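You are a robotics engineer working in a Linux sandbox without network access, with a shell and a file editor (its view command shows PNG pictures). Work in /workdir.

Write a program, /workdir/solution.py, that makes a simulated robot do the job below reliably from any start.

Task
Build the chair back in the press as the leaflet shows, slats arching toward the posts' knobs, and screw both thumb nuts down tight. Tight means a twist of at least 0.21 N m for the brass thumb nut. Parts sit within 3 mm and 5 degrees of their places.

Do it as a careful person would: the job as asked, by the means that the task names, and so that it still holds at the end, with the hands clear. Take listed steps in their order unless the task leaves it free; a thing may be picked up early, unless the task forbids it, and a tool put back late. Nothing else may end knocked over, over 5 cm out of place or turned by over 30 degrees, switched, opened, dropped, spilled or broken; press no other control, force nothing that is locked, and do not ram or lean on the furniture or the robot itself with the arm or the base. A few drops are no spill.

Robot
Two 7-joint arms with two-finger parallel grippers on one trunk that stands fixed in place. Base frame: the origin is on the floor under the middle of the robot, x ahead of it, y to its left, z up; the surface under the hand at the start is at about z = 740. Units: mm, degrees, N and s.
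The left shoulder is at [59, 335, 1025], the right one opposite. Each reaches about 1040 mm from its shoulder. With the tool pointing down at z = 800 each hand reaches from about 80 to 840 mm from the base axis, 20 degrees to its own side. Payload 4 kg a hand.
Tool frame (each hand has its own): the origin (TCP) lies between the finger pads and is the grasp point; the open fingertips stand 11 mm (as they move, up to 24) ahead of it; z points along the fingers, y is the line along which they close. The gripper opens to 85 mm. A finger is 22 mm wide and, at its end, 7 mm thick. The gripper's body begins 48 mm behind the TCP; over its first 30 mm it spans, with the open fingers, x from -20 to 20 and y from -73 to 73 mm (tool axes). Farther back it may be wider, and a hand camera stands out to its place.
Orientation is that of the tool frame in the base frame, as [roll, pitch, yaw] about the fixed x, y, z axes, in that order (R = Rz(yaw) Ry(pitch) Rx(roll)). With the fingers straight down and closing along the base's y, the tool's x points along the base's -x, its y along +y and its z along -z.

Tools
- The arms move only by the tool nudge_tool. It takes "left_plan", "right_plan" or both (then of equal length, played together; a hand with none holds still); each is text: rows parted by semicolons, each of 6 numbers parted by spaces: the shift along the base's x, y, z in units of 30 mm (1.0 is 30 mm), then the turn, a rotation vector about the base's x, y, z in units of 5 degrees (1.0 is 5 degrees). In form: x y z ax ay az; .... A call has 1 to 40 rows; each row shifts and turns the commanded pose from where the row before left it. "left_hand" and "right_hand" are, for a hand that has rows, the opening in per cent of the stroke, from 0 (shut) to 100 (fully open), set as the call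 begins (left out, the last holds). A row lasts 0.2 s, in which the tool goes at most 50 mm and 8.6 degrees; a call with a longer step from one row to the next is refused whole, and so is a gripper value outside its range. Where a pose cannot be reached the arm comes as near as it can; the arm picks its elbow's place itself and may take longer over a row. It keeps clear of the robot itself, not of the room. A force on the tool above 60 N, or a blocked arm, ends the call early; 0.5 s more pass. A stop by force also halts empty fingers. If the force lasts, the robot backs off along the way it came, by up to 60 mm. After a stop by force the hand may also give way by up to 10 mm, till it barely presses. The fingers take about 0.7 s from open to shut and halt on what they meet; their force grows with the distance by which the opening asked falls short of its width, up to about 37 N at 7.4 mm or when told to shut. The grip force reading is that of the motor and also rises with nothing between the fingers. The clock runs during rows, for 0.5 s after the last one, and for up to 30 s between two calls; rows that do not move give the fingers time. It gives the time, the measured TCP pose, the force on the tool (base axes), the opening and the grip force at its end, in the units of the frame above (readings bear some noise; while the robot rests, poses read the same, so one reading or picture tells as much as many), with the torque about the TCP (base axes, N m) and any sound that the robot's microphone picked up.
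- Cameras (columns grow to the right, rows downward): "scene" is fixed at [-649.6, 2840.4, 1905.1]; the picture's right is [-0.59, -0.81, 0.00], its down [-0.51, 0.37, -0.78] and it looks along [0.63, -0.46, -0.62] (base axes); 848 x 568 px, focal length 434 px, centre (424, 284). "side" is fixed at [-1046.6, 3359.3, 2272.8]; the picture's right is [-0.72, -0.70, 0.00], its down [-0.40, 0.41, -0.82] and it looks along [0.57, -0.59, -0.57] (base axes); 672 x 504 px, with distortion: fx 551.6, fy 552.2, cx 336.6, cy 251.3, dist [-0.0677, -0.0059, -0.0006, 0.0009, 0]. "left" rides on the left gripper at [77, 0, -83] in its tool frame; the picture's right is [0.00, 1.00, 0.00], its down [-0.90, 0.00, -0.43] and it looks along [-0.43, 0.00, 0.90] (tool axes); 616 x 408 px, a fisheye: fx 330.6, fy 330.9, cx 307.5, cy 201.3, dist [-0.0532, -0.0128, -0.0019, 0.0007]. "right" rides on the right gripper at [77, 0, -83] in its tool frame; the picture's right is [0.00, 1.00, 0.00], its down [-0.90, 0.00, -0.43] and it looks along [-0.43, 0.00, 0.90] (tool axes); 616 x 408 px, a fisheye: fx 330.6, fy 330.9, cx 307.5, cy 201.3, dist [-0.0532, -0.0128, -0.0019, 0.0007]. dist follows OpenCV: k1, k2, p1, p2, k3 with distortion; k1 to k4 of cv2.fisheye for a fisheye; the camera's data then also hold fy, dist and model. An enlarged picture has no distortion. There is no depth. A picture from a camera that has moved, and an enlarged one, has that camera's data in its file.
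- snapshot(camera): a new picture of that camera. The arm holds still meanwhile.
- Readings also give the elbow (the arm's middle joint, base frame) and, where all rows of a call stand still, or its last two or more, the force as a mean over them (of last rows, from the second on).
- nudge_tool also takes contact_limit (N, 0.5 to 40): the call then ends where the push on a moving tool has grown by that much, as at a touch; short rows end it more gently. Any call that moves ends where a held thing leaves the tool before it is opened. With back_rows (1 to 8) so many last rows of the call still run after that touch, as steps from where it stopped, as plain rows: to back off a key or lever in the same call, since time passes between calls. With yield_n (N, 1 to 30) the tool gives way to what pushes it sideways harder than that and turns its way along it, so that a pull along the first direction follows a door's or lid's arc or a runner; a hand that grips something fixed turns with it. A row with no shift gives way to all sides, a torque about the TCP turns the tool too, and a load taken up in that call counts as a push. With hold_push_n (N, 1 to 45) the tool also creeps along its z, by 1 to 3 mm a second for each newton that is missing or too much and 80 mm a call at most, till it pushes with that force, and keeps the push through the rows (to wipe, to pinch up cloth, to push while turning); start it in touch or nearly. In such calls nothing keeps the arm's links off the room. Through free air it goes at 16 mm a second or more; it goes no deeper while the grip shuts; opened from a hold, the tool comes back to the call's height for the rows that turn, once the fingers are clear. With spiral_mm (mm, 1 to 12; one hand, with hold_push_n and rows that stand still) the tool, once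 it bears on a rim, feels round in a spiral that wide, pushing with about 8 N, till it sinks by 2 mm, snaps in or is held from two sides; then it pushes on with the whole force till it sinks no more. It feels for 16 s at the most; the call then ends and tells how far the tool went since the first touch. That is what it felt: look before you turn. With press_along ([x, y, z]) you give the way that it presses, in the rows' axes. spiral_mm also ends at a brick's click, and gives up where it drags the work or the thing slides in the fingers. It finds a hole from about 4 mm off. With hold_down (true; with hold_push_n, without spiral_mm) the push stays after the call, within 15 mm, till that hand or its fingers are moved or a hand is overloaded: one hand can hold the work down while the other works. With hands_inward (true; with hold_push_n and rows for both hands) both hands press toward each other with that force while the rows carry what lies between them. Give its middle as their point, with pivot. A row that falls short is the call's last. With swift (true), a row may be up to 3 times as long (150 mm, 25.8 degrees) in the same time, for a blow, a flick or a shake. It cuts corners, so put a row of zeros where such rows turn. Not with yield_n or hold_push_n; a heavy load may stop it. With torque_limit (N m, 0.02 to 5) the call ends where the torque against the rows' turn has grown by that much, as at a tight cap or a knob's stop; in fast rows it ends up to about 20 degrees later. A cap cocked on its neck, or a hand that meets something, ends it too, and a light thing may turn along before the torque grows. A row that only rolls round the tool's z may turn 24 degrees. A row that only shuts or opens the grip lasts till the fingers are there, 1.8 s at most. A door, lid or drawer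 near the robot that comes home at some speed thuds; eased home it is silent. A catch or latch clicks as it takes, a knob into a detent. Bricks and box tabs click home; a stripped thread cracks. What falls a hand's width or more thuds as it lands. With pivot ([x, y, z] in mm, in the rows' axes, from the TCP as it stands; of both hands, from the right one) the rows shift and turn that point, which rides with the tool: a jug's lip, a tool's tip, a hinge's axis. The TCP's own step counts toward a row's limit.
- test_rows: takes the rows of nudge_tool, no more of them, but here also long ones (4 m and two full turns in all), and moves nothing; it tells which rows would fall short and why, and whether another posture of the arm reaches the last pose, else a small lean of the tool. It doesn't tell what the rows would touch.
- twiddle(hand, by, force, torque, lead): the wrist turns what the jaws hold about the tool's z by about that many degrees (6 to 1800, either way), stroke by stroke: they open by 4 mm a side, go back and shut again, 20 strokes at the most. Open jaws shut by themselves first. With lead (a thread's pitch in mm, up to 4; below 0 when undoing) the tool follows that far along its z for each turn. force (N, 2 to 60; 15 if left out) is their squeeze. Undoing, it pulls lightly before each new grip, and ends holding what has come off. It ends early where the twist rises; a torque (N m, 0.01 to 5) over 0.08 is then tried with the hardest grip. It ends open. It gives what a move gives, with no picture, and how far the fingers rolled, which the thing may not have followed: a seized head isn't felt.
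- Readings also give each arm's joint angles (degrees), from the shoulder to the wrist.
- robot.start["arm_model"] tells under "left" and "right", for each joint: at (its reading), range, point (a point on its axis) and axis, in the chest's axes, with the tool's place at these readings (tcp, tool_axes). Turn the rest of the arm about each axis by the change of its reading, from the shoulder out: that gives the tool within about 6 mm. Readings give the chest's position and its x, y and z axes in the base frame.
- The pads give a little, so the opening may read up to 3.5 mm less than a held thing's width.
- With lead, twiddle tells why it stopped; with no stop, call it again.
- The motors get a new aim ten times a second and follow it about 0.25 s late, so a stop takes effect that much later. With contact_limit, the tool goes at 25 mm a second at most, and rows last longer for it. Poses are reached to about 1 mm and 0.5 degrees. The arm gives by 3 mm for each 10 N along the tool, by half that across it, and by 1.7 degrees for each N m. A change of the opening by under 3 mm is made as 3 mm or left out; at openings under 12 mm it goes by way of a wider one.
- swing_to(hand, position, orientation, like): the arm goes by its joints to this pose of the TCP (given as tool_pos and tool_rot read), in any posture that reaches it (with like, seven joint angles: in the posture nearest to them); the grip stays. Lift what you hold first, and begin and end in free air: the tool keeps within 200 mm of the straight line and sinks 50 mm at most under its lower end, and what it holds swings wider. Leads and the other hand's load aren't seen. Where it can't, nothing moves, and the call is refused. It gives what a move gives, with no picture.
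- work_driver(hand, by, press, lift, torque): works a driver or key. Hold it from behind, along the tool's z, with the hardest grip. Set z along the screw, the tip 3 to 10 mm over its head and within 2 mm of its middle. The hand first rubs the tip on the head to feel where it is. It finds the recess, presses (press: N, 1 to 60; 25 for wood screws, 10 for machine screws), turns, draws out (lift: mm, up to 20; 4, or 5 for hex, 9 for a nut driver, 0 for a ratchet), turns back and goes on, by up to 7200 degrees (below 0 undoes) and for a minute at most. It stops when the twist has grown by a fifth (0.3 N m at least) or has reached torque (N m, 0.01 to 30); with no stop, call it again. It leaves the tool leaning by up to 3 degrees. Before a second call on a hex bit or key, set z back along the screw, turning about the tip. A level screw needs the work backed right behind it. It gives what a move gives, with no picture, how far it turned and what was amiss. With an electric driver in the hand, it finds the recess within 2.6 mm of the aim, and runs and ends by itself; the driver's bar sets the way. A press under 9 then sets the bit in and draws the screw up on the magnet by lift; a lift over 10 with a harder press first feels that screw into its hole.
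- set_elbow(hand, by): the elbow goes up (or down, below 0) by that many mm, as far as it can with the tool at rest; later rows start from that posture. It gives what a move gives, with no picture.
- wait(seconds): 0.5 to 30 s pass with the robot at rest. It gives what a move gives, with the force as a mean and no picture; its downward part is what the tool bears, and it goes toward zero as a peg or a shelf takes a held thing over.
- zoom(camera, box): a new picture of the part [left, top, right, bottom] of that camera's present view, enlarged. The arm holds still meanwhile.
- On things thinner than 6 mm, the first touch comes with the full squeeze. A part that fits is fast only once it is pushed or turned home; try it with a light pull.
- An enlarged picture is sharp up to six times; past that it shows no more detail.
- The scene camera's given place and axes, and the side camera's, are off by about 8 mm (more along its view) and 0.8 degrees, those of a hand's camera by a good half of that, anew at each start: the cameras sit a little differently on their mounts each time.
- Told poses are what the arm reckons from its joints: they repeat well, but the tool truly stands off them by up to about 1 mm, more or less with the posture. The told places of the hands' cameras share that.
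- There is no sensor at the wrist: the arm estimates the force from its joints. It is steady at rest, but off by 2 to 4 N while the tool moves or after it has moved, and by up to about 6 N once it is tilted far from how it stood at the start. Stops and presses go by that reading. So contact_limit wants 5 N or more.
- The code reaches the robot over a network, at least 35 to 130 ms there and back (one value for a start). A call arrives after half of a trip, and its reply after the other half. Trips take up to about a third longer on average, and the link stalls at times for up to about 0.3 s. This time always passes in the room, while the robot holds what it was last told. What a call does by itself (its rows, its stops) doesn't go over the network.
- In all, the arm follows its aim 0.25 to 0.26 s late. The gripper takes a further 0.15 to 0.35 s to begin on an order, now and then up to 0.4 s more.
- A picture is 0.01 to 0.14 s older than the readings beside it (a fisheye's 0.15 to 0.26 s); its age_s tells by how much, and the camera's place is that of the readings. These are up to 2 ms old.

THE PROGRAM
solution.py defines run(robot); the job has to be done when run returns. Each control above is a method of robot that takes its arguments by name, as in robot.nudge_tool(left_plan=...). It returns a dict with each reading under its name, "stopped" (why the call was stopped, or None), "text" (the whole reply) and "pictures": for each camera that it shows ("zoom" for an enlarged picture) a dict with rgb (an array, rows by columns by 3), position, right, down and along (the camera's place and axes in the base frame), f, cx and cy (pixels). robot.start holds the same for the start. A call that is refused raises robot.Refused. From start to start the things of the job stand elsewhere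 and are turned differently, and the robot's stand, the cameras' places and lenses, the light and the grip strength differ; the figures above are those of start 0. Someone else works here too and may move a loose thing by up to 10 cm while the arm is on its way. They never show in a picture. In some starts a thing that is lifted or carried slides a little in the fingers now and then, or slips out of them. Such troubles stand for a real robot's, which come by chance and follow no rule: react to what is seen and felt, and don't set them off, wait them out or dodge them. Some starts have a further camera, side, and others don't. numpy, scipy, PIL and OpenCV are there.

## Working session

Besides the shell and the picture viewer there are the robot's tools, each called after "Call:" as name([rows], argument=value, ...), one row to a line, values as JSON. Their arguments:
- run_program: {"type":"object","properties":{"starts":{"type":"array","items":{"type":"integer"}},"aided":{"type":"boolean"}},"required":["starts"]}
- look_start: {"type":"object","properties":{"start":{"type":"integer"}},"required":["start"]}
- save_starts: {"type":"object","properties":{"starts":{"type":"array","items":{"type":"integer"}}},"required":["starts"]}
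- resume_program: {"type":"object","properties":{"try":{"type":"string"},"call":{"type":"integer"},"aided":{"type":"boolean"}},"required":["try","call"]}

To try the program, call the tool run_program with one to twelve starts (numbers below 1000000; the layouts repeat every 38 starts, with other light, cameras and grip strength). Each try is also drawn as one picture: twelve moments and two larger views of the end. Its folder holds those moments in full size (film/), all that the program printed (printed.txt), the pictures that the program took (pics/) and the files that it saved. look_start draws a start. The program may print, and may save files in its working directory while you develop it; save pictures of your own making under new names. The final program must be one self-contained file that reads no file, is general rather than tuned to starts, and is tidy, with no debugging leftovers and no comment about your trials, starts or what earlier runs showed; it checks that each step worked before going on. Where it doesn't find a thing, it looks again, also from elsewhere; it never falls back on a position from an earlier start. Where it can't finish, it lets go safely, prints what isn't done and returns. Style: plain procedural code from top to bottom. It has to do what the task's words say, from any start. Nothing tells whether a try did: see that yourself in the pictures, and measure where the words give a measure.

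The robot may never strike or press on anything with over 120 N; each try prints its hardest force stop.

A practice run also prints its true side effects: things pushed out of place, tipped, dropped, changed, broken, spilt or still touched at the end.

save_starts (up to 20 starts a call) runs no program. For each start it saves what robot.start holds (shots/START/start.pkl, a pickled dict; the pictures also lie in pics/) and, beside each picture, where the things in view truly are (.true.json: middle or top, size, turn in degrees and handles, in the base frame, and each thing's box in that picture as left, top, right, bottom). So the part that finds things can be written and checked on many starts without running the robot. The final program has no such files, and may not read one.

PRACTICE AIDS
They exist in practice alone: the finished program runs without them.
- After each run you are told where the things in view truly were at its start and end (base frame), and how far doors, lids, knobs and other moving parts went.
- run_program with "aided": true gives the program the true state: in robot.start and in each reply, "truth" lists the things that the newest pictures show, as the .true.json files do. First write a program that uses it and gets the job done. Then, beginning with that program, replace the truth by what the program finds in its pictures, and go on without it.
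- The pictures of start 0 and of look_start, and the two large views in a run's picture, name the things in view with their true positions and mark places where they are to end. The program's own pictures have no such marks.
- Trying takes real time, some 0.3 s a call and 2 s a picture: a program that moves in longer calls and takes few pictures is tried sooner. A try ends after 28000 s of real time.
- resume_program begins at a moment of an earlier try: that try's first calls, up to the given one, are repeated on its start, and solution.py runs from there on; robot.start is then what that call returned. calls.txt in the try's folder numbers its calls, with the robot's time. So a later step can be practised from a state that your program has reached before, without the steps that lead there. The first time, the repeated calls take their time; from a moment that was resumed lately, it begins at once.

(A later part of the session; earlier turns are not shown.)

View /workdir/v/a.png

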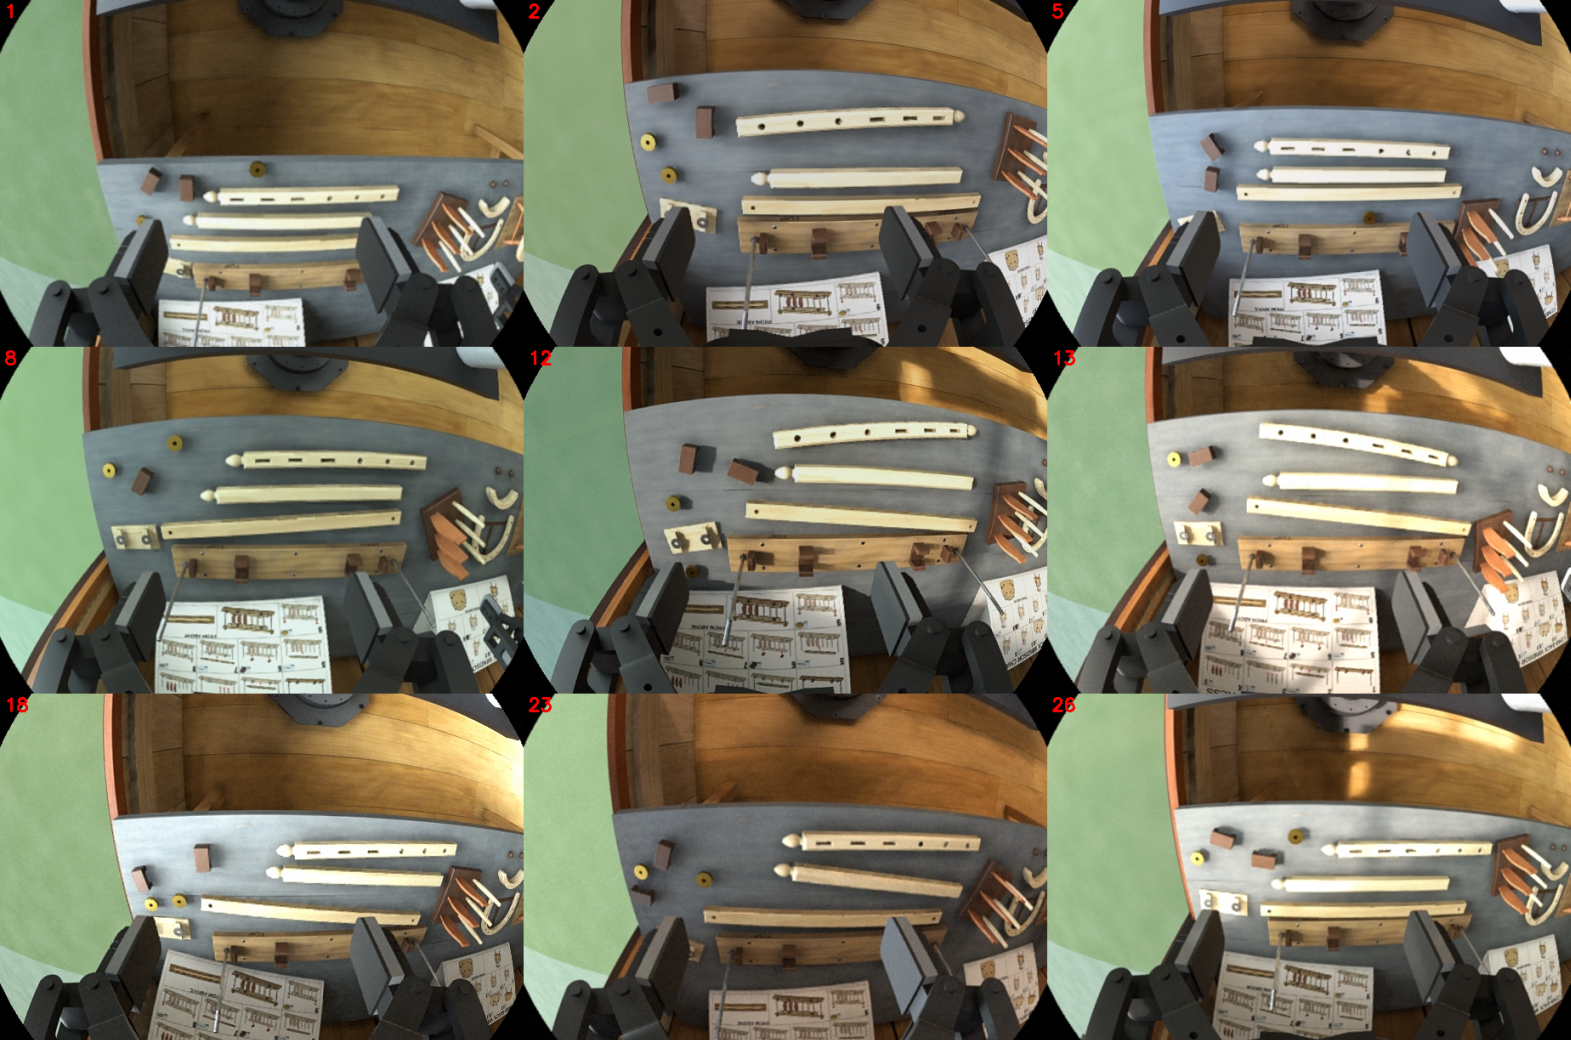

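```bash
cd /workdir && ls && wc -l src/*.py && cat src/a_geom.py src/b_arm.py
```

```text
devlib.py
devtruth.py
dimfit.py
dv.py
e1.py
e2.py
e3.py
e4.py
e5.py
e6.py
e7.py
e8.py
exp.py
exp2.py
exp3.py
geo1.py
geo2.py
geo3.py
ik1.py
mk.py
mm.py
mont.py
pics
runs
shots
solution.py
src
start0
t1.py
t2.py
t3.py
t4.py
t5.py
v
vis.py
  116 src/a_geom.py
  302 src/b_arm.py
  161 src/c_fit.py
   37 src/d_look.py
   98 src/e_parts.py
   90 src/g_plan.py
   21 src/z_log.py
  825 total
import itertools

import cv2
import numpy as np
from scipy.ndimage import gaussian_filter1d
from scipy.spatial import ConvexHull
from scipy.spatial.distance import cdist
from scipy.spatial.transform import Rotation

# ---------------------------------------------------------------- poses (4x4, mm and degrees)

UP = np.array([0.0, 0.0, 1.0])


def frame(at=(0, 0, 0), turn=(0, 0, 0)):
    pose = np.eye(4)
    pose[:3, :3] = Rotation.from_rotvec(np.radians(turn)).as_matrix()
    pose[:3, 3] = at
    return pose


def shift(x=0.0, y=0.0, z=0.0):
    return frame((x, y, z))


def turn(x=0.0, y=0.0, z=0.0):
    return frame(turn=(x, y, z))


def inv(pose):
    return np.linalg.inv(pose)


def apply(pose, points):
    return np.asarray(points, float) @ pose[:3, :3].T + pose[:3, 3]


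def nudged(pose, step):
    """The pose shifted by step[:3] and turned about its origin by step[3:], both in base axes."""
    out = turn(*step[3:]) @ pose
    out[:3, 3] = pose[:3, 3] + step[:3]
    return out


def gap(start, end):
    """The step that takes one pose to another."""
    spin = Rotation.from_matrix(end[:3, :3] @ start[:3, :3].T).as_rotvec(degrees=True)
    return np.r_[end[:3, 3] - start[:3, 3], spin]


def size(vector):
    return float(np.linalg.norm(vector))


def unit(vectors):
    vectors = np.asarray(vectors, float)
    return vectors / np.maximum(np.linalg.norm(vectors, axis=-1, keepdims=True), 1e-9)


def yaw_of(pose):
    return float(np.degrees(np.arctan2(pose[1, 0], pose[0, 0])))


def tilt_of(pose):
    return float(np.degrees(np.arccos(np.clip(pose[2, 2], -1, 1))))


def aim(at, heading, pitch):
    """A tool pose whose fingers point `pitch` off straight down toward `heading`, camera on top."""
    return frame(at) @ turn(z=heading) @ turn(y=-pitch) @ turn(x=180)


# ---------------------------------------------------------------- shapes of the parts


def box(x0, x1, y0, y1, z0, z1):
    return np.array(list(itertools.product((x0, x1), (y0, y1), (z0, z1))), float)


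def ring(radius, z, x=0.0, y=0.0, sides=24):
    angle = np.arange(sides) * 2 * np.pi / sides
    return np.c_[x + radius * np.cos(angle), y + radius * np.sin(angle), np.full(sides, z)]


def lathe(profile, x=0.0, y=0.0, sides=24):
    return np.vstack([ring(radius, z, x, y, sides) for radius, z in profile])


def rectangle(half_x, half_y, z, x=0.0, y=0.0):
    return np.array([[x + a * half_x, y + b * half_y, z] for a, b in ((1, 1), (-1, 1), (-1, -1), (1, -1))])


def shape(solids, marks=(), spacing=2.0):
    """A part made of convex solids (point sets) and marks (closed lines on upward faces).

    Its edges are kept as sample points, each with the edge's direction and the normals of the two
    faces that meet there."""
    planes, edges = [], []
    for points in solids:
        hull = ConvexHull(points)
        planes.append(np.unique(hull.equations.round(6), axis=0))
        for face, (corners, neighbours) in enumerate(zip(hull.simplices, hull.neighbors)):
            for k, other in enumerate(neighbours):
                one, two = hull.equations[face, :3], hull.equations[other, :3]
                if other > face and one @ two < 0.99995:
                    edges.append((points[corners[k - 1]], points[corners[k - 2]], one, two, one @ two < 0.88))
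    for line in marks:
        edges += [(a, b, UP, UP, True) for a, b in zip(line, np.roll(line, 1, axis=0))]
    rows = []
    for a, b, one, two, sharp in edges:
        length = size(b - a)
        count = int(np.clip(round(length / spacing), 1, 12 + length / spacing / 3))
        rows += [np.r_[a + (b - a) * (k + 0.5) / count, (b - a) / length, one, two, sharp] for k in range(count)]
    rows = np.array(rows)
    return {"solids": solids, "planes": planes, "points": rows[:, :3], "along": rows[:, 3:6],
            "one": rows[:, 6:9], "two": rows[:, 9:12], "sharp": rows[:, 12] > 0}
# ---------------------------------------------------------------- the robot and its arms

HANDS = ("right", "left")
OTHER = {"left": "right", "right": "left"}
UPPER_ARM, FOREARM, WRIST = 420.8, 314.4, 309.5
NOW = {}      # the robot and its latest readings
AIM = {}      # the pose that each tool was last told to take
LOAD = {"left": np.zeros((0, 4)), "right": np.zeros((0, 4))}      # balls round what a hand holds, in its frame
CHANCE = np.random.default_rng(0)


class Trouble(Exception):
    """A step did not work out."""


def call(control, **arguments):
    reply = getattr(NOW["robot"], control)(**arguments)
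    NOW.update(reply)
    return reply


def tool(hand):
    pose = shift(*NOW[hand + "_tool_pos"])
    pose[:3, :3] = Rotation.from_euler("xyz", NOW[hand + "_tool_rot"], degrees=True).as_matrix()
    return pose


def joints(hand):
    return np.array(NOW[hand + "_joint angles"], float)


def opening(hand):
    return NOW[hand + "_gripper_width"]


def chain(hand, angles):
    """For each posture, a point on each joint's axis, the axes, and the tool's pose."""
    model, angles = NOW["arm_model"][hand], np.atleast_2d(angles)
    spin = np.tile(np.array(NOW["chest axes"], float).T, (len(angles), 1, 1))
    place = np.tile(np.array(NOW["chest position"], float), (len(angles), 1))
    points, axes = np.zeros((2, len(angles), 7, 3))
    for k, (point, axis) in enumerate(zip(np.array(model["point"]), unit(model["axis"]))):
        points[:, k], axes[:, k] = spin @ point + place, spin @ axis
        spin = spin @ Rotation.from_rotvec(np.radians(angles[:, k:k + 1] - model["at"][k]) * axis).as_matrix()
        place = points[:, k] - spin @ point
    poses = np.tile(np.eye(4), (len(angles), 1, 1))
    poses[:, :3, :3] = spin @ Rotation.from_matrix(np.array(model["tool_axes"]).T).as_matrix()
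    poses[:, :3, 3] = spin @ np.array(model["tcp"]) + place
    return points, axes, poses


def jacobian(points, axes, poses):
    """Tool speeds for each joint's speed: shifts in units of 300 mm, turns in radians."""
    return np.concatenate([np.cross(axes, poses[:, None, :3, 3] - points) / 300, axes], axis=2).transpose(0, 2, 1)


def settle(hand, angles, pose, rounds=3):
    """Bring the tool from nearby postures to the pose by the least change; also tells which got there."""
    for _ in range(rounds):
        points, axes, poses = chain(hand, angles)
        error = np.c_[(pose[:3, 3] - poses[:, :3, 3]) / 300,
                      Rotation.from_matrix(pose[:3, :3] @ poses[:, :3, :3].transpose(0, 2, 1)).as_rotvec()]
        speeds = jacobian(points, axes, poses)
        back = speeds.transpose(0, 2, 1)
        angles = angles + np.degrees(back @ np.linalg.solve(speeds @ back + 1e-5 * np.eye(6), error[..., None]))[..., 0]
    return angles, np.linalg.norm(error, axis=1) < 0.004


def stretch(hand, poses):
    """How far the wrist would be from the shoulder."""
    shoulder = chain(hand, np.zeros(7))[0][0, 1]
    return np.linalg.norm(poses[..., :3, 3] - WRIST * poses[..., :3, 2] - shoulder, axis=-1)


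def postures(hand, pose):
    """Postures all round the elbow's circle that put the tool at the pose."""
    points, axes, rest = chain(hand, np.zeros(7))
    shoulder, wrist = points[0, 1], pose[:3, 3] - WRIST * pose[:3, 2]
    span, line = size(wrist - shoulder), unit(wrist - shoulder)
    if not 250 < span < UPPER_ARM + FOREARM - 3:
        return np.zeros((0, 7))
    along = (UPPER_ARM ** 2 - FOREARM ** 2 + span ** 2) / (2 * span)
    aside = unit(np.cross(line, UP))
    swivel = np.radians(np.arange(-96, 97, 12))[:, None]
    elbow = along * line + np.sqrt(UPPER_ARM ** 2 - along ** 2) * (
        np.cos(swivel) * np.cross(aside, line) + np.sin(swivel) * aside)
    upper, fore = unit(elbow), unit(wrist - shoulder - elbow)
    hinge = unit(np.cross(upper, fore))
    first = Rotation.from_matrix(np.stack([np.cross(hinge, upper), hinge, upper], axis=2))
    second = Rotation.from_matrix(np.stack([np.cross(hinge, fore), hinge, fore], axis=2))
    last = second.inv() * Rotation.from_matrix(pose[:3, :3] @ rest[0, :3, :3].T)
    bend = np.degrees(np.arccos((upper * fore).sum(axis=1)))
    ways = [[angles, angles * (1, -1, 1) + (180, 0, 180)]
            for angles in (part.as_euler("ZYZ", degrees=True) for part in (first, last))]
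    angles = np.vstack([np.c_[a, bend, b] for a in ways[0] for b in ways[1]])
    angles, there = settle(hand, (angles * np.round(axes[0].sum(axis=1)) + 180) % 360 - 180, pose, 5)
    return angles[there & (slack(hand, angles) > 0)]


def limits(hand):
    """The ranges that the joints are kept in; the wrist is never bent backward."""
    low, high = np.array(NOW["arm_model"][hand]["range"]).T
    return np.maximum(low + 6, (-130, -60, -130, 0, -130, 2, -180)), np.minimum(high - 6, (130, 120, 130, 180, 130, 120, 180))


def slack(hand, angles):
    """How many degrees the nearest joint is from where it should stop."""
    low, high = limits(hand)
    return np.minimum(angles - low, high - angles).min(axis=-1)


def strain(hand, angles):
    """A cost that grows near the joints' stops and where the arm is nimble in too few ways."""
    nimble = np.linalg.svd(jacobian(*chain(hand, angles)), compute_uv=False)[:, -1]
    return (np.maximum(0, 1 - slack(hand, angles) / 20) ** 2 * 3 + np.maximum(0, 1 - nimble / 0.3) ** 2 * 5)


def between(start, end, length, angle):
    """Poses from after the start to the end, no farther apart than the length and the angle."""
    step = gap(start, end)
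    count = int(max(1, np.ceil(size(step[:3]) / length), np.ceil(size(step[3:]) / angle)))
    return [nudged(start, step * (k + 1) / count) for k in range(count)]


# ---------------------------------------------------------------- keeping clear of things


def fingertip(width):
    """How far the fingertips stand ahead of the grasp point."""
    return np.sqrt(57.5 ** 2 - (width / 2 - 5.7) ** 2) - 33.0


def hand_balls(width):
    """Balls (x, y, z, radius) that cover the gripper and the wrist, in the tool's frame."""
    tip, half = fingertip(width), width / 2
    finger = [(x, half + 4, tip - z, 4) for x in (-7.5, 0, 7.5) for z in (3.5, 11, 19)]
    finger += [(x, half + out, tip - z, r) for x in (-5, 5) for out, z, r in ((7, 29, 7), (13, 42, 12), (22, 52, 13))]
    finger += [(0, 30 + half / 2, -58, 17), (0, 50 + half / 5, -75, 17), (0, 18, -68, 22)]
    finger += [(-42, 10, -92, 18), (-42, 10, -110, 18), (55, 22, -152, 30)]
    body = [(0, 0, -110, 44), (80, 0, -98, 27)]
    body += [(0, 0, z, 52) for z in (-170, -215, -260)]
    return np.array(finger + [(x, -y, z, r) for x, y, z, r in finger] + body)


def carried(poses, balls):
    return np.einsum("nij,kj->nki", poses[:, :3, :3], balls[:, :3]) + poses[:, None, :3, 3]


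def arm_balls(hand, angles, width, load):
    """The centres, for each posture, and the radii of balls that cover an arm with its load."""
    points, _, poses = chain(hand, angles)
    share = np.linspace(0, 1, 7)[None, 1:, None]
    links = [points[:, a, None] + share * (points[:, b, None] - points[:, a, None]) for a, b in ((1, 3), (3, 5))]
    balls = np.vstack([hand_balls(width), load])
    radii = np.r_[62, 62, 62, 62, 66, 82, 62, 58, 58, 58, 58, 66, balls[:, 3]]
    return np.concatenate(links + [carried(poses, balls)], axis=1), radii


def room_for(centres, radii, blocks):
    """For each set of balls, the least distance to any of the blocks (pose, half sizes)."""
    least = np.full(len(centres), 60.0)
    low, high = centres.min(axis=0) - radii[:, None] - 60, centres.max(axis=0) + radii[:, None] + 60
    for pose, half in blocks:
        extent = np.abs(pose[:3, :3]) @ half
        near = ((high > pose[:3, 3] - extent) & (low < pose[:3, 3] + extent)).all(axis=1)
        if near.any():
            out = np.abs((centres[:, near] - pose[:3, 3]) @ pose[:3, :3]) - half
            distance = np.linalg.norm(np.maximum(out, 0), axis=2) + np.minimum(out.max(axis=2), 0)
            least = np.minimum(least, (distance - radii[near]).min(axis=1))
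    return least


def room(hand, angles, width, load, blocks, others=None):
    """For each posture, the least distance to the blocks, to the arm's own upper part and to the other arm.

    The other arm is taken as it stands, unless postures are given for it."""
    centres, radii = arm_balls(hand, angles, width, load)
    big = np.flatnonzero((radii > 16) | (np.arange(len(radii)) >= len(radii) - len(load)))
    own = np.linalg.norm(centres[:, big[big > 9], None] - centres[:, None, :4], axis=3) - radii[big[big > 9], None]
    least = np.minimum(room_for(centres, radii, blocks), own.min(axis=(1, 2)) - 55)
    other = OTHER[hand]
    for posture in [joints(other)] if others is None else others:
        theirs, their_radii = arm_balls(other, posture, opening(other), LOAD[other])
        apart = (cdist(centres[:, big].reshape(-1, 3), theirs[0]) - their_radii).min(axis=1)
        least = np.minimum(least, (apart.reshape(len(centres), -1) - radii[big]).min(axis=1) - 55)
    return least


def best_posture(hand, path, width, blocks, others=None):
    """The cost of the best posture in which to start along a path of tool poses, and that posture."""
    first = postures(hand, path[0])
    angles, cost = first, np.zeros(len(first))
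    for pose in [path[0]] + [pose for a, b in zip(path, path[1:]) for pose in between(a, b, 35, 8)]:
        if len(angles):
            angles, there = settle(hand, angles, pose)
            free = room(hand, angles, width, np.zeros((0, 4)), blocks, others)
            cost = np.maximum(cost, strain(hand, angles))
            keep = there & (slack(hand, angles) > 0) & (free > 0)
            first, angles, cost = first[keep], angles[keep], cost[keep]
    if not len(angles):
        return np.inf, None
    centres, radii = arm_balls(hand, first, width, np.zeros((0, 4)))
    cost = cost + np.maximum(0, 1 - room_for(centres[:, :12], radii[:12], blocks) / 60) ** 2 * 2
    cost = cost + np.abs(first - joints(hand)).max(axis=1) / 120 + ((first[:, 0::2] / 130) ** 2).sum(axis=1) / 2
    return cost.min(), first[np.argmin(cost)]


def effort(start, end):
    """How long and how wide a swing between postures is."""
    change = np.abs(np.asarray(end) - start)
    return change.max(axis=-1) + 0.4 * change[..., :4].sum(axis=-1)


def route(hand, goal, blocks, straight):
    """Postures through which the arm can swing to the goal without touching anything."""
    start, width = joints(hand), opening(hand)

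    ends = np.array([start, goal])
    tight = room(hand, ends, width, LOAD[hand], blocks) - 2

    def free(legs):
        counts = [int(np.abs(b - a).max() / 1.6) + 2 for a, b in legs]
        angles = np.vstack([np.linspace(a, b, count) for (a, b), count in zip(legs, counts)])
        wanted = (tight + 1.5 * np.abs(angles[:, None] - ends).max(axis=2)).min(axis=1)
        spare = room(hand, angles, width, LOAD[hand], blocks) - np.minimum(22, wanted)
        return np.array([part.min() >= 0 for part in np.split(spare, np.cumsum(counts)[:-1])])

    if straight and free([(start, goal)])[0]:
        return [goal]
    line = np.linspace(start, goal, 7)
    raised = [settle(hand, angles[None], shift(x=-back, z=up) @ pose, 5)[0][0]
              for angles, pose in zip(line, chain(hand, line)[2]) for up, back in ((70, 0), (140, 40), (220, 100), (60, 120))]
    for spread in (4, 12, 25, 45):
        stops = np.vstack([raised] * 4 + [line] * 10)
        stops = stops + CHANCE.normal(0, spread, stops.shape) * (np.arange(len(stops)) >= straight * len(raised))[:, None]
        stops = stops[(slack(hand, stops) > 0) & (chain(hand, stops)[2][:, 2, 2] < -0.2)]
        stops = stops[room(hand, stops, width, LOAD[hand], blocks) > 22]
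        stops = stops[np.argsort(effort(start, stops) + effort(stops, goal))][:50]
        if not len(stops):
            continue
        out, back = free([(start, stop) for stop in stops]), free([(stop, goal) for stop in stops])
        ways = [[stop] for stop in stops[out & back][:1]]
        pairs = list(itertools.product(stops[out][:7], stops[back][:7]))
        ways += [list(pair) for pair, good in zip(pairs, free(pairs) if pairs else ()) if good]
        if ways:
            return min(ways, key=lambda way: sum(effort([start] + way, way + [goal]) + 20)) + [goal]
    raise Trouble(f"the {hand} arm finds no free way")


# ---------------------------------------------------------------- moving


def swing(hand, goal):
    """Go by the joints, in pieces short enough for the tool to keep near a straight line; tells if it went."""
    start = joints(hand)
    track = chain(hand, np.linspace(start, goal, 21))[2]
    places = track[:, :3, 3]
    if (np.linalg.norm(places - np.linspace(places[0], places[-1], 21), axis=1).max() > 150
            or places[:, 2].min() < places[[0, -1], 2].min() - 35):
        return swing(hand, (start + goal) / 2) and swing(hand, goal)
    try:
        call("swing_to", hand=hand, position=places[-1].tolist(), like=goal.tolist(),
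             orientation=Rotation.from_matrix(track[-1, :3, :3]).as_euler("xyz", degrees=True).tolist())
    except NOW["robot"].Refused:
        return False
    AIM[hand] = tool(hand) if NOW["stopped"] else track[-1]
    if NOW["stopped"]:
        raise Trouble(NOW["stopped"])
    return True


def travel(hand, goal, blocks):
    for attempt in range(5):
        if np.abs(goal - joints(hand)).max() < 0.5:
            return
        if all(swing(hand, stop) for stop in route(hand, goal, blocks, attempt == 0)):
            return
    raise Trouble(f"the {hand} arm can't swing to where it is needed")


def move(hand, poses, speed=150, width=None, rest=0, **options):
    """Take the tool along straight lines through the poses; tells whether it was stopped on the way."""
    steps = [AIM[hand]]
    for pose in poses:
        steps += between(steps[-1], pose, speed * 0.2, 7)
    steps += steps[-1:] * rest
    if width is not None:
        options[hand + "_hand"] = float(np.clip(width / 0.85, 0, 100))
    for first in range(0, len(steps) - 1, 40):
        piece = steps[first:first + 41]
        rows = [gap(a, b) / (30, 30, 30, 5, 5, 5) for a, b in zip(piece, piece[1:])]
        call("nudge_tool", **{hand + "_plan": ";".join(" ".join(f"{v:.5f}" for v in row) for row in rows)}, **options)
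        AIM[hand] = piece[-1]
        if NOW["stopped"] or "hold_push_n" in options:
            AIM[hand] = tool(hand)
        if NOW["stopped"]:
            return True
    return False


def grip(hand, width):
    move(hand, [], width=width, rest=1)
```

```bash
cd /workdir && cat src/c_fit.py src/d_look.py src/e_parts.py src/g_plan.py
```

```text
# ---------------------------------------------------------------- fitting shapes to pictures

MOUNT_ERROR = {"left": np.zeros(6), "right": np.zeros(6)}


def camera_of(shot, error=None):
    """The true pose of the camera that took a picture: x to the right, y down, z along its view."""
    error = MOUNT_ERROR[shot["hand"]] if error is None else error
    return shot["told"] @ frame(error[:3], error[3:])


def project(shot, points, error=None):
    local = apply(inv(camera_of(shot, error)), points)
    if shot.get("model") != "fisheye":
        return local[..., :2] / np.maximum(local[..., 2:], 1.0) * shot["f"] + (shot["cx"], shot["cy"])
    radius = np.maximum(np.hypot(local[..., 0], local[..., 1]), 1e-9)
    angle = np.minimum(np.arctan2(radius, local[..., 2]), 1.5)
    bent = angle * np.polyval(np.r_[shot["dist"][::-1], 1.0], angle ** 2)
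    return local[..., :2] * (bent / radius)[..., None] * (shot["f"], shot["fy"]) + (shot["cx"], shot["cy"])


def hidden(points, eye, things):
    """Which of the points cannot be seen from the eye for the things (shape, pose) in between."""
    out = np.zeros(len(points), bool)
    starts = points + 3.0 * unit(eye - points)
    for part, pose in things:
        back = inv(pose)
        start, end = apply(back, starts), apply(back, eye)
        for planes in part["planes"]:
            near = start @ planes[:, :3].T + planes[:, 3] + 0.05
            far = end @ planes[:, :3].T + planes[:, 3] + 0.05
            cross = near / np.where(np.abs(near - far) < 1e-9, 1e-9, near - far)
            enter = np.where(near > 0, np.where(far > 0, 2.0, cross), 0.0).max(axis=1)
            leave = np.where((near <= 0) & (far > 0), cross, 1.0).min(axis=1)
            out |= enter < leave
    return out


def visible_edges(part, pose, shot, others):
    """Indices of the part's edge samples that should show in the picture."""
    eye = camera_of(shot)[:3, 3]
    view = unit(apply(inv(pose), eye) - part["points"])
    one, two = (view * part["one"]).sum(axis=1), (view * part["two"]).sum(axis=1)
    outline = (one > 0) != (two > 0)
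    crease = part["sharp"] & (np.minimum(one, two) > 0.12)
    index = np.flatnonzero((outline | crease) & (np.abs((view * part["along"]).sum(axis=1)) < 0.995))
    points = apply(pose, part["points"][index])
    pixels = project(shot, points)
    inside = ((pixels > 3) & (pixels < np.array(shot["rgb"].shape[1::-1]) - 4)).all(axis=1)
    inside &= apply(inv(camera_of(shot)), points)[:, 2] > 20
    index, points = index[inside], points[inside]
    return index[~hidden(points, eye, [(part, pose)] + list(others) + shot["blocks"])]


def edge_profiles(part, pose, shot, others, reach):
    """How much the picture looks like an edge at offsets (mm) across each visible edge sample."""
    index = visible_edges(part, pose, shot, others)
    if len(index) < 3:
        return None
    points = apply(pose, part["points"][index])
    pixels = project(shot, points)
    along = unit(project(shot, points + 0.3 * part["along"][index] @ pose[:3, :3].T) - pixels)
    across = along[:, ::-1] * (1, -1)
    ray = points - camera_of(shot)[:3, 3]
    aside = unit(np.cross(ray, part["along"][index] @ pose[:3, :3].T))
    scale = np.abs(((project(shot, points + aside) - pixels) * across).sum(axis=1))
    pitch = max(0.7 / np.median(scale), reach / 60)
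    offsets = np.arange(-np.ceil(reach / pitch) - 4, np.ceil(reach / pitch) + 5) * pitch
    line = pixels[:, None] + across[:, None] * (offsets[None] * scale[:, None])[..., None]
    colour = 0.0
    for slide in (-1.2, -0.6, 0.0, 0.6, 1.2):
        spot = (line + along[:, None] * np.maximum(1.0, 0.5 * scale)[:, None, None] * slide).astype(np.float32)
        colour = colour + cv2.remap(shot["tone"], spot[..., 0], spot[..., 1], cv2.INTER_LINEAR,
                                    borderMode=cv2.BORDER_REPLICATE) / 5
    slope = np.linalg.norm(gaussian_filter1d(colour, 1.2, axis=1, order=1), axis=2)
    peak = (slope[:, 1:-1] > slope[:, :-2]) & (slope[:, 1:-1] >= slope[:, 2:])
    rows, columns = np.nonzero(peak)
    before, here, after = (slope[rows, columns + k] for k in range(3))
    where = offsets[columns + 1] + pitch * 0.5 * (before - after) / (before - 2 * here + after)
    strength = here ** 2 / (here ** 2 + 0.03 ** 2)
    keep = strength > 0.05
    return {"shot": shot, "local": part["points"][index], "pixels": pixels, "across": across / scale[:, None],
            "rows": rows[keep], "where": where[keep], "strength": strength[keep], "pitch": pitch}


def offsets_of(profile, pose, error=None):
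    """How far (mm) each sample would move across its edge with the part at this pose."""
    moved = project(profile["shot"], apply(pose, profile["local"]), error) - profile["pixels"]
    return (moved * profile["across"]).sum(axis=1)


def pull_of(profile, offsets, width):
    """For each sample, the way to the best edge near its offset and how much that edge counts."""
    away = profile["where"] - offsets[profile["rows"]]
    weight = profile["strength"] * np.exp(-0.5 * (away / max(width, 0.8 * profile["pitch"])) ** 2)
    order = np.argsort(weight)
    way, best = np.zeros(len(offsets)), np.zeros(len(offsets))
    way[profile["rows"][order]], best[profile["rows"][order]] = away[order], weight[order]
    return way, best


def scan(profiles, slopes, steps, width):
    """The edge support at each of many small steps of the pose."""
    support = np.zeros(len(steps))
    for profile, slope in zip(profiles, slopes):
        cell = max(width, profile["pitch"]) / 2
        half = int(np.abs(profile["where"]).max(initial=1.0) / cell) + 6
        table = np.zeros((len(slope), 2 * half + 1), np.float32)
        for k in range(-4, 5):
            column = np.round(profile["where"] / cell).astype(int) + k
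            value = profile["strength"] * np.exp(-0.125 * (column - profile["where"] / cell) ** 2)
            np.maximum.at(table, (profile["rows"], column + half), value)
        some = np.arange(0, len(slope), 1 + len(slope) // 400)
        column = np.clip(np.round(slope[some] @ steps.T / cell).astype(int) + half, 0, 2 * half)
        support += table[some[:, None], column].sum(axis=0) * len(slope) / len(some)
    return support


def fit(part, pose, shots, free, others=(), scanned=3):
    """Fit a part's pose to pictures; gives the pose and the share of its edges that were found.

    `free` holds the ways in which the pose may be off: rows of shift and turn in base axes, each
    as long as the largest error expected. The first `scanned` of them are searched through."""
    free = np.array(free, float)
    total, found = np.zeros(len(free)), 0.0
    for width in (None, 0.6, 0.35, 0.2):
        reach = 2.5
        if width is None:
            corners = np.vstack(part["solids"])
            spans = np.array([np.linalg.norm(apply(nudged(pose, way), corners) - apply(pose, corners), axis=1).max()
                              for way in free[:scanned]])
            reach = max(reach, size(spans))
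        profiles = [p for p in (edge_profiles(part, pose, shot, others, reach) for shot in shots) if p]
        if not profiles:
            return pose, 0.0
        slopes = [np.array([offsets_of(p, nudged(pose, 0.01 * way)) * 100 for way in free]).T for p in profiles]
        step = np.zeros(len(free))
        if width is None:
            width = max(0.5, float(spans.prod() / 1200) ** (1 / scanned))
            axes = [np.linspace(-1, 1, 2 * int(np.ceil(span / width)) + 1) for span in spans]
            steps = np.zeros((int(np.prod([len(a) for a in axes])), len(free)))
            steps[:, :scanned] = np.array(np.meshgrid(*axes)).reshape(scanned, -1).T
            support = scan(profiles, slopes, steps, width)
            step = steps[np.argmax(support * (1 - 0.03 * (steps ** 2).sum(axis=1)))]
        for _ in range(6):
            pulls = [pull_of(p, slope @ step, width) for p, slope in zip(profiles, slopes)]
            way, weight = np.hstack([w for w, _ in pulls]), np.hstack([w for _, w in pulls])
            slope = np.vstack(slopes)
            step = step + np.linalg.solve(slope.T @ (slope * weight[:, None]) + 2 * np.eye(len(free)),
                                          slope.T @ (way * weight) - 2 * (total + step))
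        pose, total, found = nudged(pose, step @ free), total + step, float(weight.mean())
    return pose, found


def as_shot(picture, hand, blocks=()):
    shot = dict(picture, hand=hand, blocks=list(blocks), told=np.eye(4))
    axes = np.array([picture["right"], picture["down"], picture["along"]], float).T
    shot["told"][:3, :3] = Rotation.from_matrix(axes).as_matrix()
    shot["told"][:3, 3] = picture["position"]
    shot["tone"] = np.log(cv2.GaussianBlur(picture["rgb"].astype(np.float32), (0, 0), 0.6) + 25.0)
    return shot
# ---------------------------------------------------------------- choosing where to look from

LENS = {}      # for each hand, its camera's data and that camera's pose in the tool's frame


def view_cost(hand, poses, points, toward, distance):
    """How poorly tool poses show the points, seen from about that distance on the side `toward`."""
    cameras = poses @ LENS[hand]["mount"]
    local = np.einsum("nji,nkj->nki", cameras[:, :3, :3], points[None] - cameras[:, None, :3, 3])
    radius = np.maximum(np.hypot(local[..., 0], local[..., 1]), 1e-6)
    off = np.degrees(np.arctan2(radius, local[..., 2])) / radius
    side, down = np.abs(local[..., 0] * off), local[..., 1] * off
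    fingers = np.minimum(down - 3, np.maximum(side - 11, down - 26))
    outside = np.maximum(np.maximum(side - 44, -down - 28), np.maximum(fingers, 0)).max(axis=1)
    away = cameras[:, :3, 3] - points.mean(axis=0)
    angle = np.degrees(np.arccos(np.clip(unit(away) @ unit(toward), -1, 1)))
    return outside + 20 * np.maximum(0, poses[:, 2, 2] + 0.25) + (angle / 16) ** 2 + (np.log(np.linalg.norm(away, axis=1) / distance) / 0.28) ** 2


def viewpoint(hand, points, toward, distance, blocks, others=None):
    """The cost of the best posture for looking at the points, and that posture."""
    points, here = np.atleast_2d(points), joints(hand)
    low, high = limits(hand)
    usual = CHANCE.normal((0, 25, 0, 95, 0, 55, 0), (50, 25, 40, 30, 50, 35, 90), (2500, 7))
    angles = np.vstack([here, CHANCE.normal(here, 25, (1500, 7)), usual])
    for spread in (16, 11, 8, 5, 3, 0):
        angles = np.clip(angles, low + 2, high - 2)
        cost = view_cost(hand, chain(hand, angles)[2], points, toward, distance)
        cost += np.abs(angles - here).max(axis=1) / 60 + (np.abs(angles - here).max(axis=1) > 0.5) * 0.4
        order = np.argsort(cost)[:250]
        angles, cost = angles[order], cost[order]
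        cost += np.maximum(0, 25 - room(hand, angles, 85, LOAD[hand], blocks, others)) / 3
        cost += np.maximum(0, 1 - slack(hand, angles) / 20) ** 2
        best = np.argsort(cost)[:30]
        found = cost[best[0]], angles[best[0]]
        angles = np.vstack([angles[best], CHANCE.normal(np.repeat(angles[best], 40, axis=0), spread)])
    return found if room(hand, found[1], 85, LOAD[hand], blocks, others)[0] > 12 else (np.inf, None)
# ---------------------------------------------------------------- the parts, each in its own frame

TABLE = 740.0
RUNG_HOLES, SLAT_SLOTS = (-167.0, -107.0, -47.0), (17.5, 77.5, 137.5)      # along a post, from its middle
CRADLES, RODS, ROD_TOP = (-115.0, 130.0), (-240.0, 240.0), 248.0            # on the press, from its middle


def block(x0, x1, y0, y1, z0, z1):
    return shift((x0 + x1) / 2, (y0 + y1) / 2, (z0 + z1) / 2), np.array([x1 - x0, y1 - y0, z1 - z0]) / 2


def holds(point, headings, width, pitches, depths, cost=0.0, liked=15):
    """Grasps (tool pose, width, cost) round a point, which the fingertips pass by one of the depths."""
    return [(aim(point, heading, pitch) @ shift(x=5 * np.sin(np.radians(pitch)), z=depth - fingertip(width)), width,
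             cost + ((pitch - liked) / 45) ** 2 + (depths[0] - depth) / 8)
            for heading in headings for pitch in pitches for depth in depths]


def part(solids, marks, grasps, turns=(0,), flips=(0,), spacing=1.5):
    """A part's shape with the blocks and balls that cover it, its grasps and the turns that leave it alike."""
    out = shape(solids, marks, spacing)
    out["blocks"] = [block(*np.c_[points.min(axis=0), points.max(axis=0)].ravel()) for points in solids]
    low, high = np.vstack(solids).min(axis=0), np.vstack(solids).max(axis=0)
    cells = np.ceil((high - low) / max(min(high - low), 14) - 0.2).clip(1).astype(int)
    out["balls"] = np.array([[*(low + (np.array(cell) + 0.5) * (high - low) / cells), size((high - low) / cells) / 2.3]
                             for cell in np.ndindex(*cells)])
    out["grasps"], out["alike"] = grasps, np.array([turn(z=z) @ turn(x=x) for z in turns for x in flips])
    return out


def make_press():
    solids = [box(-39.5, 39.5, -269.5, 269.5, 0, 19.6)]
    for y in CRADLES:
        solids.append(box(-25, 25, y - 13.8, y + 13.8, 19.6, 28))
        solids += [np.array([[side * x, y + end, z] for end in (-13.8, 13.8)
                             for x, z in ((14.35, 28), (25, 28), (25, 55), (17.35, 55), (14.35, 52))]) for side in (1, -1)]
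    for y, side in ((-214.3, -1), (200.8, 1)):
        solids.append(np.array([[x, y + side * out, z] for x in (-15, 15)
                                for out, z in ((0, 19.6), (14, 19.6), (14, 50), (3.4, 50), (0, 46.6))]))
    solids += [lathe([(4, 26), (4, ROD_TOP - 1.2), (2.8, ROD_TOP)], 0, y) for y in RODS]
    return part(solids, (), [], spacing=2.0)


def make_post():
    body = np.array([[x + way * inset, a * y, b * z] for x, way in ((-207, 1), (173, -1))
                     for inset, y, z in ((0, 14, 9), (3.5, 9, 14)) for a in (1, -1) for b in (1, -1)])
    knob = lathe([(6.2, 177.3), (11, 184.6), (11.5, 191.5), (8, 200.5), (3, 206.5)])[:, ::-1]
    marks = [ring(r, z, x) for x in RUNG_HOLES for r, z in ((5, 12.4), (6.6, 14))]
    marks += [rectangle(12.6 + out, 3.1 + out, 12.4 + out, x) for x in SLAT_SLOTS for out in (0, 1.6)]
    grasps = [(side @ pose, width, cost) for side in (np.eye(4), turn(x=180)) for x in (-12, -50, 25)
              for pose, width, cost in holds((x, 0, 0), (0, 180), 28, range(-30, 71, 10), (11, 7), abs(x + 12) / 30)]
    return part([body, knob], marks, grasps, spacing=2.0)


def make_rung():
    half = [(4.0, 69), (4.75, 68.2), (4.76, 55), (5.7, 35), (6.35, 15)]
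    grasps = holds((0, 0, 55), (0,), 10.5, range(-55, 66, 10), (12, 5), liked=5)
    return part([lathe(half + [(6.5, 0)] + [(r, -z) for r, z in half])], (), grasps, range(0, 360, 15), (0, 180))


def make_slat():
    body = np.array([[x, y, 53 * z] for z in np.linspace(-1, 1, 13) for y in (-3, 3)
                     for x in (-12.5, 12.5 + 12.6 * np.cos(z * np.pi / 2))])
    tenons = [np.vstack([rectangle(12.4, 3, 53 * end), rectangle(12.4, 3, 68.2 * end), rectangle(11.6, 2.2, 69 * end)])
              for end in (1, -1)]
    grasps = holds((0, 0, 54), (0, 180), 6, range(-30, 61, 10), (12,), liked=5)
    grasps += holds((0, 0, 62), (90, -90), 25, range(-55, 66, 10), (6, 4), cost=1.0)
    return part([body] + tenons, (), grasps, flips=(0, 180))


def make_saddle():
    solids = [box(-14, 14, -25, 25, 0, 12), box(-14, 14, 14.5, 25, -12, 0), box(-14, 14, -25, -14.5, -12, 0)]
    grasps = holds((0, 0, 2), (0,), 50, range(-20, 61, 10), (10, 6))
    grasps += holds((0, 0, 9), (90,), 28, range(-20, 61, 10), (6, 3), cost=0.5)
    return part(solids, (), grasps, (0, 180))


def make_bar():
    grasps = [grasp for x in (0, -40, 40)
              for grasp in holds((x, 0, 0), (0,), 30, range(-30, 71, 10), (7, 4, 1), abs(x) / 25)]
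    return part([box(-260, 260, -15, 15, -10, 10)], [ring(5, 10, x) for x in RODS], grasps, (0, 180), (0, 180), 2.0)


def make_washer():
    grasps = holds((0, 0, 0), (0,), 24, range(0, 66, 10), (5,), liked=35)
    return part([lathe([(12, -1.5), (12, 1.5)])], [ring(4.5, 1.5)], grasps, range(0, 360, 15), (0, 180), 1.0)


def make_nut():
    grasps = holds((0, 0, 1), (15,), 31, range(0, 66, 10), (6, 3), liked=25)
    return part([lathe([(16, -7.5), (16, 7.5)], sides=12)], [ring(4.3, 7.5)], grasps, range(0, 360, 30), spacing=1.0)


PARTS = {"press": make_press(), "post": make_post(), "rung": make_rung(), "slat": make_slat(),
         "saddle": make_saddle(), "bar": make_bar(), "washer": make_washer(), "nut": make_nut(),
         "rack": part([box(-62.5, 62.5, -80, 80, 0, 22)], (), [], spacing=2.0),
         "rest": part([box(-60, 60, -30, 30, 0, 3), box(-41, -29, -22, 22, 3, 15), box(29, 41, -22, 22, 3, 15)],
                      (), [], (0, 180))}
# ---------------------------------------------------------------- choosing a grasp

THINGS = {}      # name -> pose of each thing whose place is known; a name begins with the thing's kind
BACK_OFF = 70.0


def part_of(name):
    return PARTS[name.split()[0]]


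def blocks_but(*names):
    """What the arms must keep clear of: the room round the press, and all known things but the named ones."""
    press = THINGS["press"]
    fixed = [block(-345, 600, -600, 1500, -120, 1.2), block(-1500, 1500, -700, -486, -700, 1500),
             block(105, 330, -360, 200, 0, 280), block(330, 500, -700, 1500, 0, 1500),
             block(-330, 330, 545, 1300, 0, 330)]
    out = [(press @ pose, half) for pose, half in fixed] + [block(-260, -110, -90, 90, 0, 2200)]
    return out + [(THINGS[name] @ pose, half) for name in THINGS if name not in names
                  for pose, half in part_of(name)["blocks"]]


def hand_room(poses, width, blocks):
    balls = hand_balls(width)
    return room_for(carried(poses, balls), balls[:, 3], blocks)


def pick_path(pose, lift):
    return [pose @ shift(z=-BACK_OFF), pose, shift(z=lift) @ pose]


def place_path(pose, drop):
    return [shift(z=drop) @ pose, pose, pose @ shift(z=-BACK_OFF)]


def rough_costs(hand, name, poses, height, width, blocks, part_pose):
    """For tool poses at a part, a quick cost (infinite where the hand won't fit) and the opening to come with."""
    cost, wide = np.full(len(poses), np.inf), np.zeros(len(poses))
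    reach = np.array([stretch(hand, p) for p in (poses, shift(z=height) @ poses, poses @ shift(z=-BACK_OFF))])
    index = np.flatnonzero((reach.min(axis=0) > 262) & (reach.max(axis=0) < 729) & (poses[:, 2, 2] < -0.2))
    if len(index):
        index = index[hand_room(poses[index], width, blocks) > 0]
    own = [(part_pose @ pose, half) for pose, half in part_of(name)["blocks"]]
    for extra in (6, 10, 16):
        if not len(index):
            break
        ways = [poses[index] @ shift(z=-back) for back in (0, 12, 25, 45)]
        spare = np.min([hand_room(way, width + extra, blocks) for way in ways], axis=0)
        index = index[(spare > 0) & (hand_room(poses[index], width + extra, own) > -1)]
        cost[index], wide[index] = (16 - extra) / 5, width + extra
    across = np.maximum(0, poses[:, 1, 3] * (1 if hand == "right" else -1) - 60) / 200
    return cost + across + np.maximum(0, reach.max(axis=0) - 660) / 25 + np.maximum(0, 340 - reach.min(axis=0)) / 40, wide


def choose_grasp(name, goals, lift, drop, hands=HANDS):
    """The best way to take a thing from where it is to one of the goals (pose, cost), or None."""
    thing, blocks, options = part_of(name), blocks_but(name), []
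    for hand in hands:
        for grasp, width, cost in thing["grasps"]:
            picks = THINGS[name] @ thing["alike"] @ grasp
            pick_cost, pick_wide = rough_costs(hand, name, picks, lift, width, blocks, THINGS[name])
            if not np.isfinite(pick_cost.min()):
                continue
            for goal, extra in goals:
                places = goal @ thing["alike"] @ grasp
                place_cost, place_wide = rough_costs(hand, name, places, drop, width, blocks, goal)
                if np.isfinite(place_cost.min()):
                    options.append((cost + extra + pick_cost.min() + place_cost.min(), cost + extra, hand, grasp, width,
                                    (picks, pick_cost, pick_wide, pick_path, lift),
                                    (places, place_cost, place_wide, place_path, drop)))
    best = {"cost": np.inf}
    for count, (rough, cost, hand, grasp, width, *ends) in enumerate(sorted(options, key=lambda option: option[0])):
        if rough + 1.0 > best["cost"] or (count > 12 and "hand" in best):
            break
        chosen = []
        for poses, costs, wides, path, height in ends:
            order = [k for k in np.argsort(costs + facing(hand, poses))[:5] if np.isfinite(costs[k])]
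            tried = [(costs[k] + best_posture(hand, path(poses[k], height), wides[k], blocks, [])[0], k) for k in order]
            extra, k = min(tried)
            cost += extra
            chosen += [poses[k], wides[k]]
        if cost < best["cost"]:
            best = dict(zip(("pick", "pick width", "place", "place width"), chosen), cost=cost, hand=hand, grasp=grasp,
                        width=width)
    return best if "hand" in best else None


def facing(hand, poses):
    """A small cost for tool poses whose camera is not on the side away from the shoulder."""
    away = unit((poses[:, :3, 3] - chain(hand, np.zeros(7))[0][0, 1]) * (1, 1, 0))
    return 0.5 * (1 - (unit(poses[:, :3, 0] * (1, 1, 0)) * away).sum(axis=1))
```

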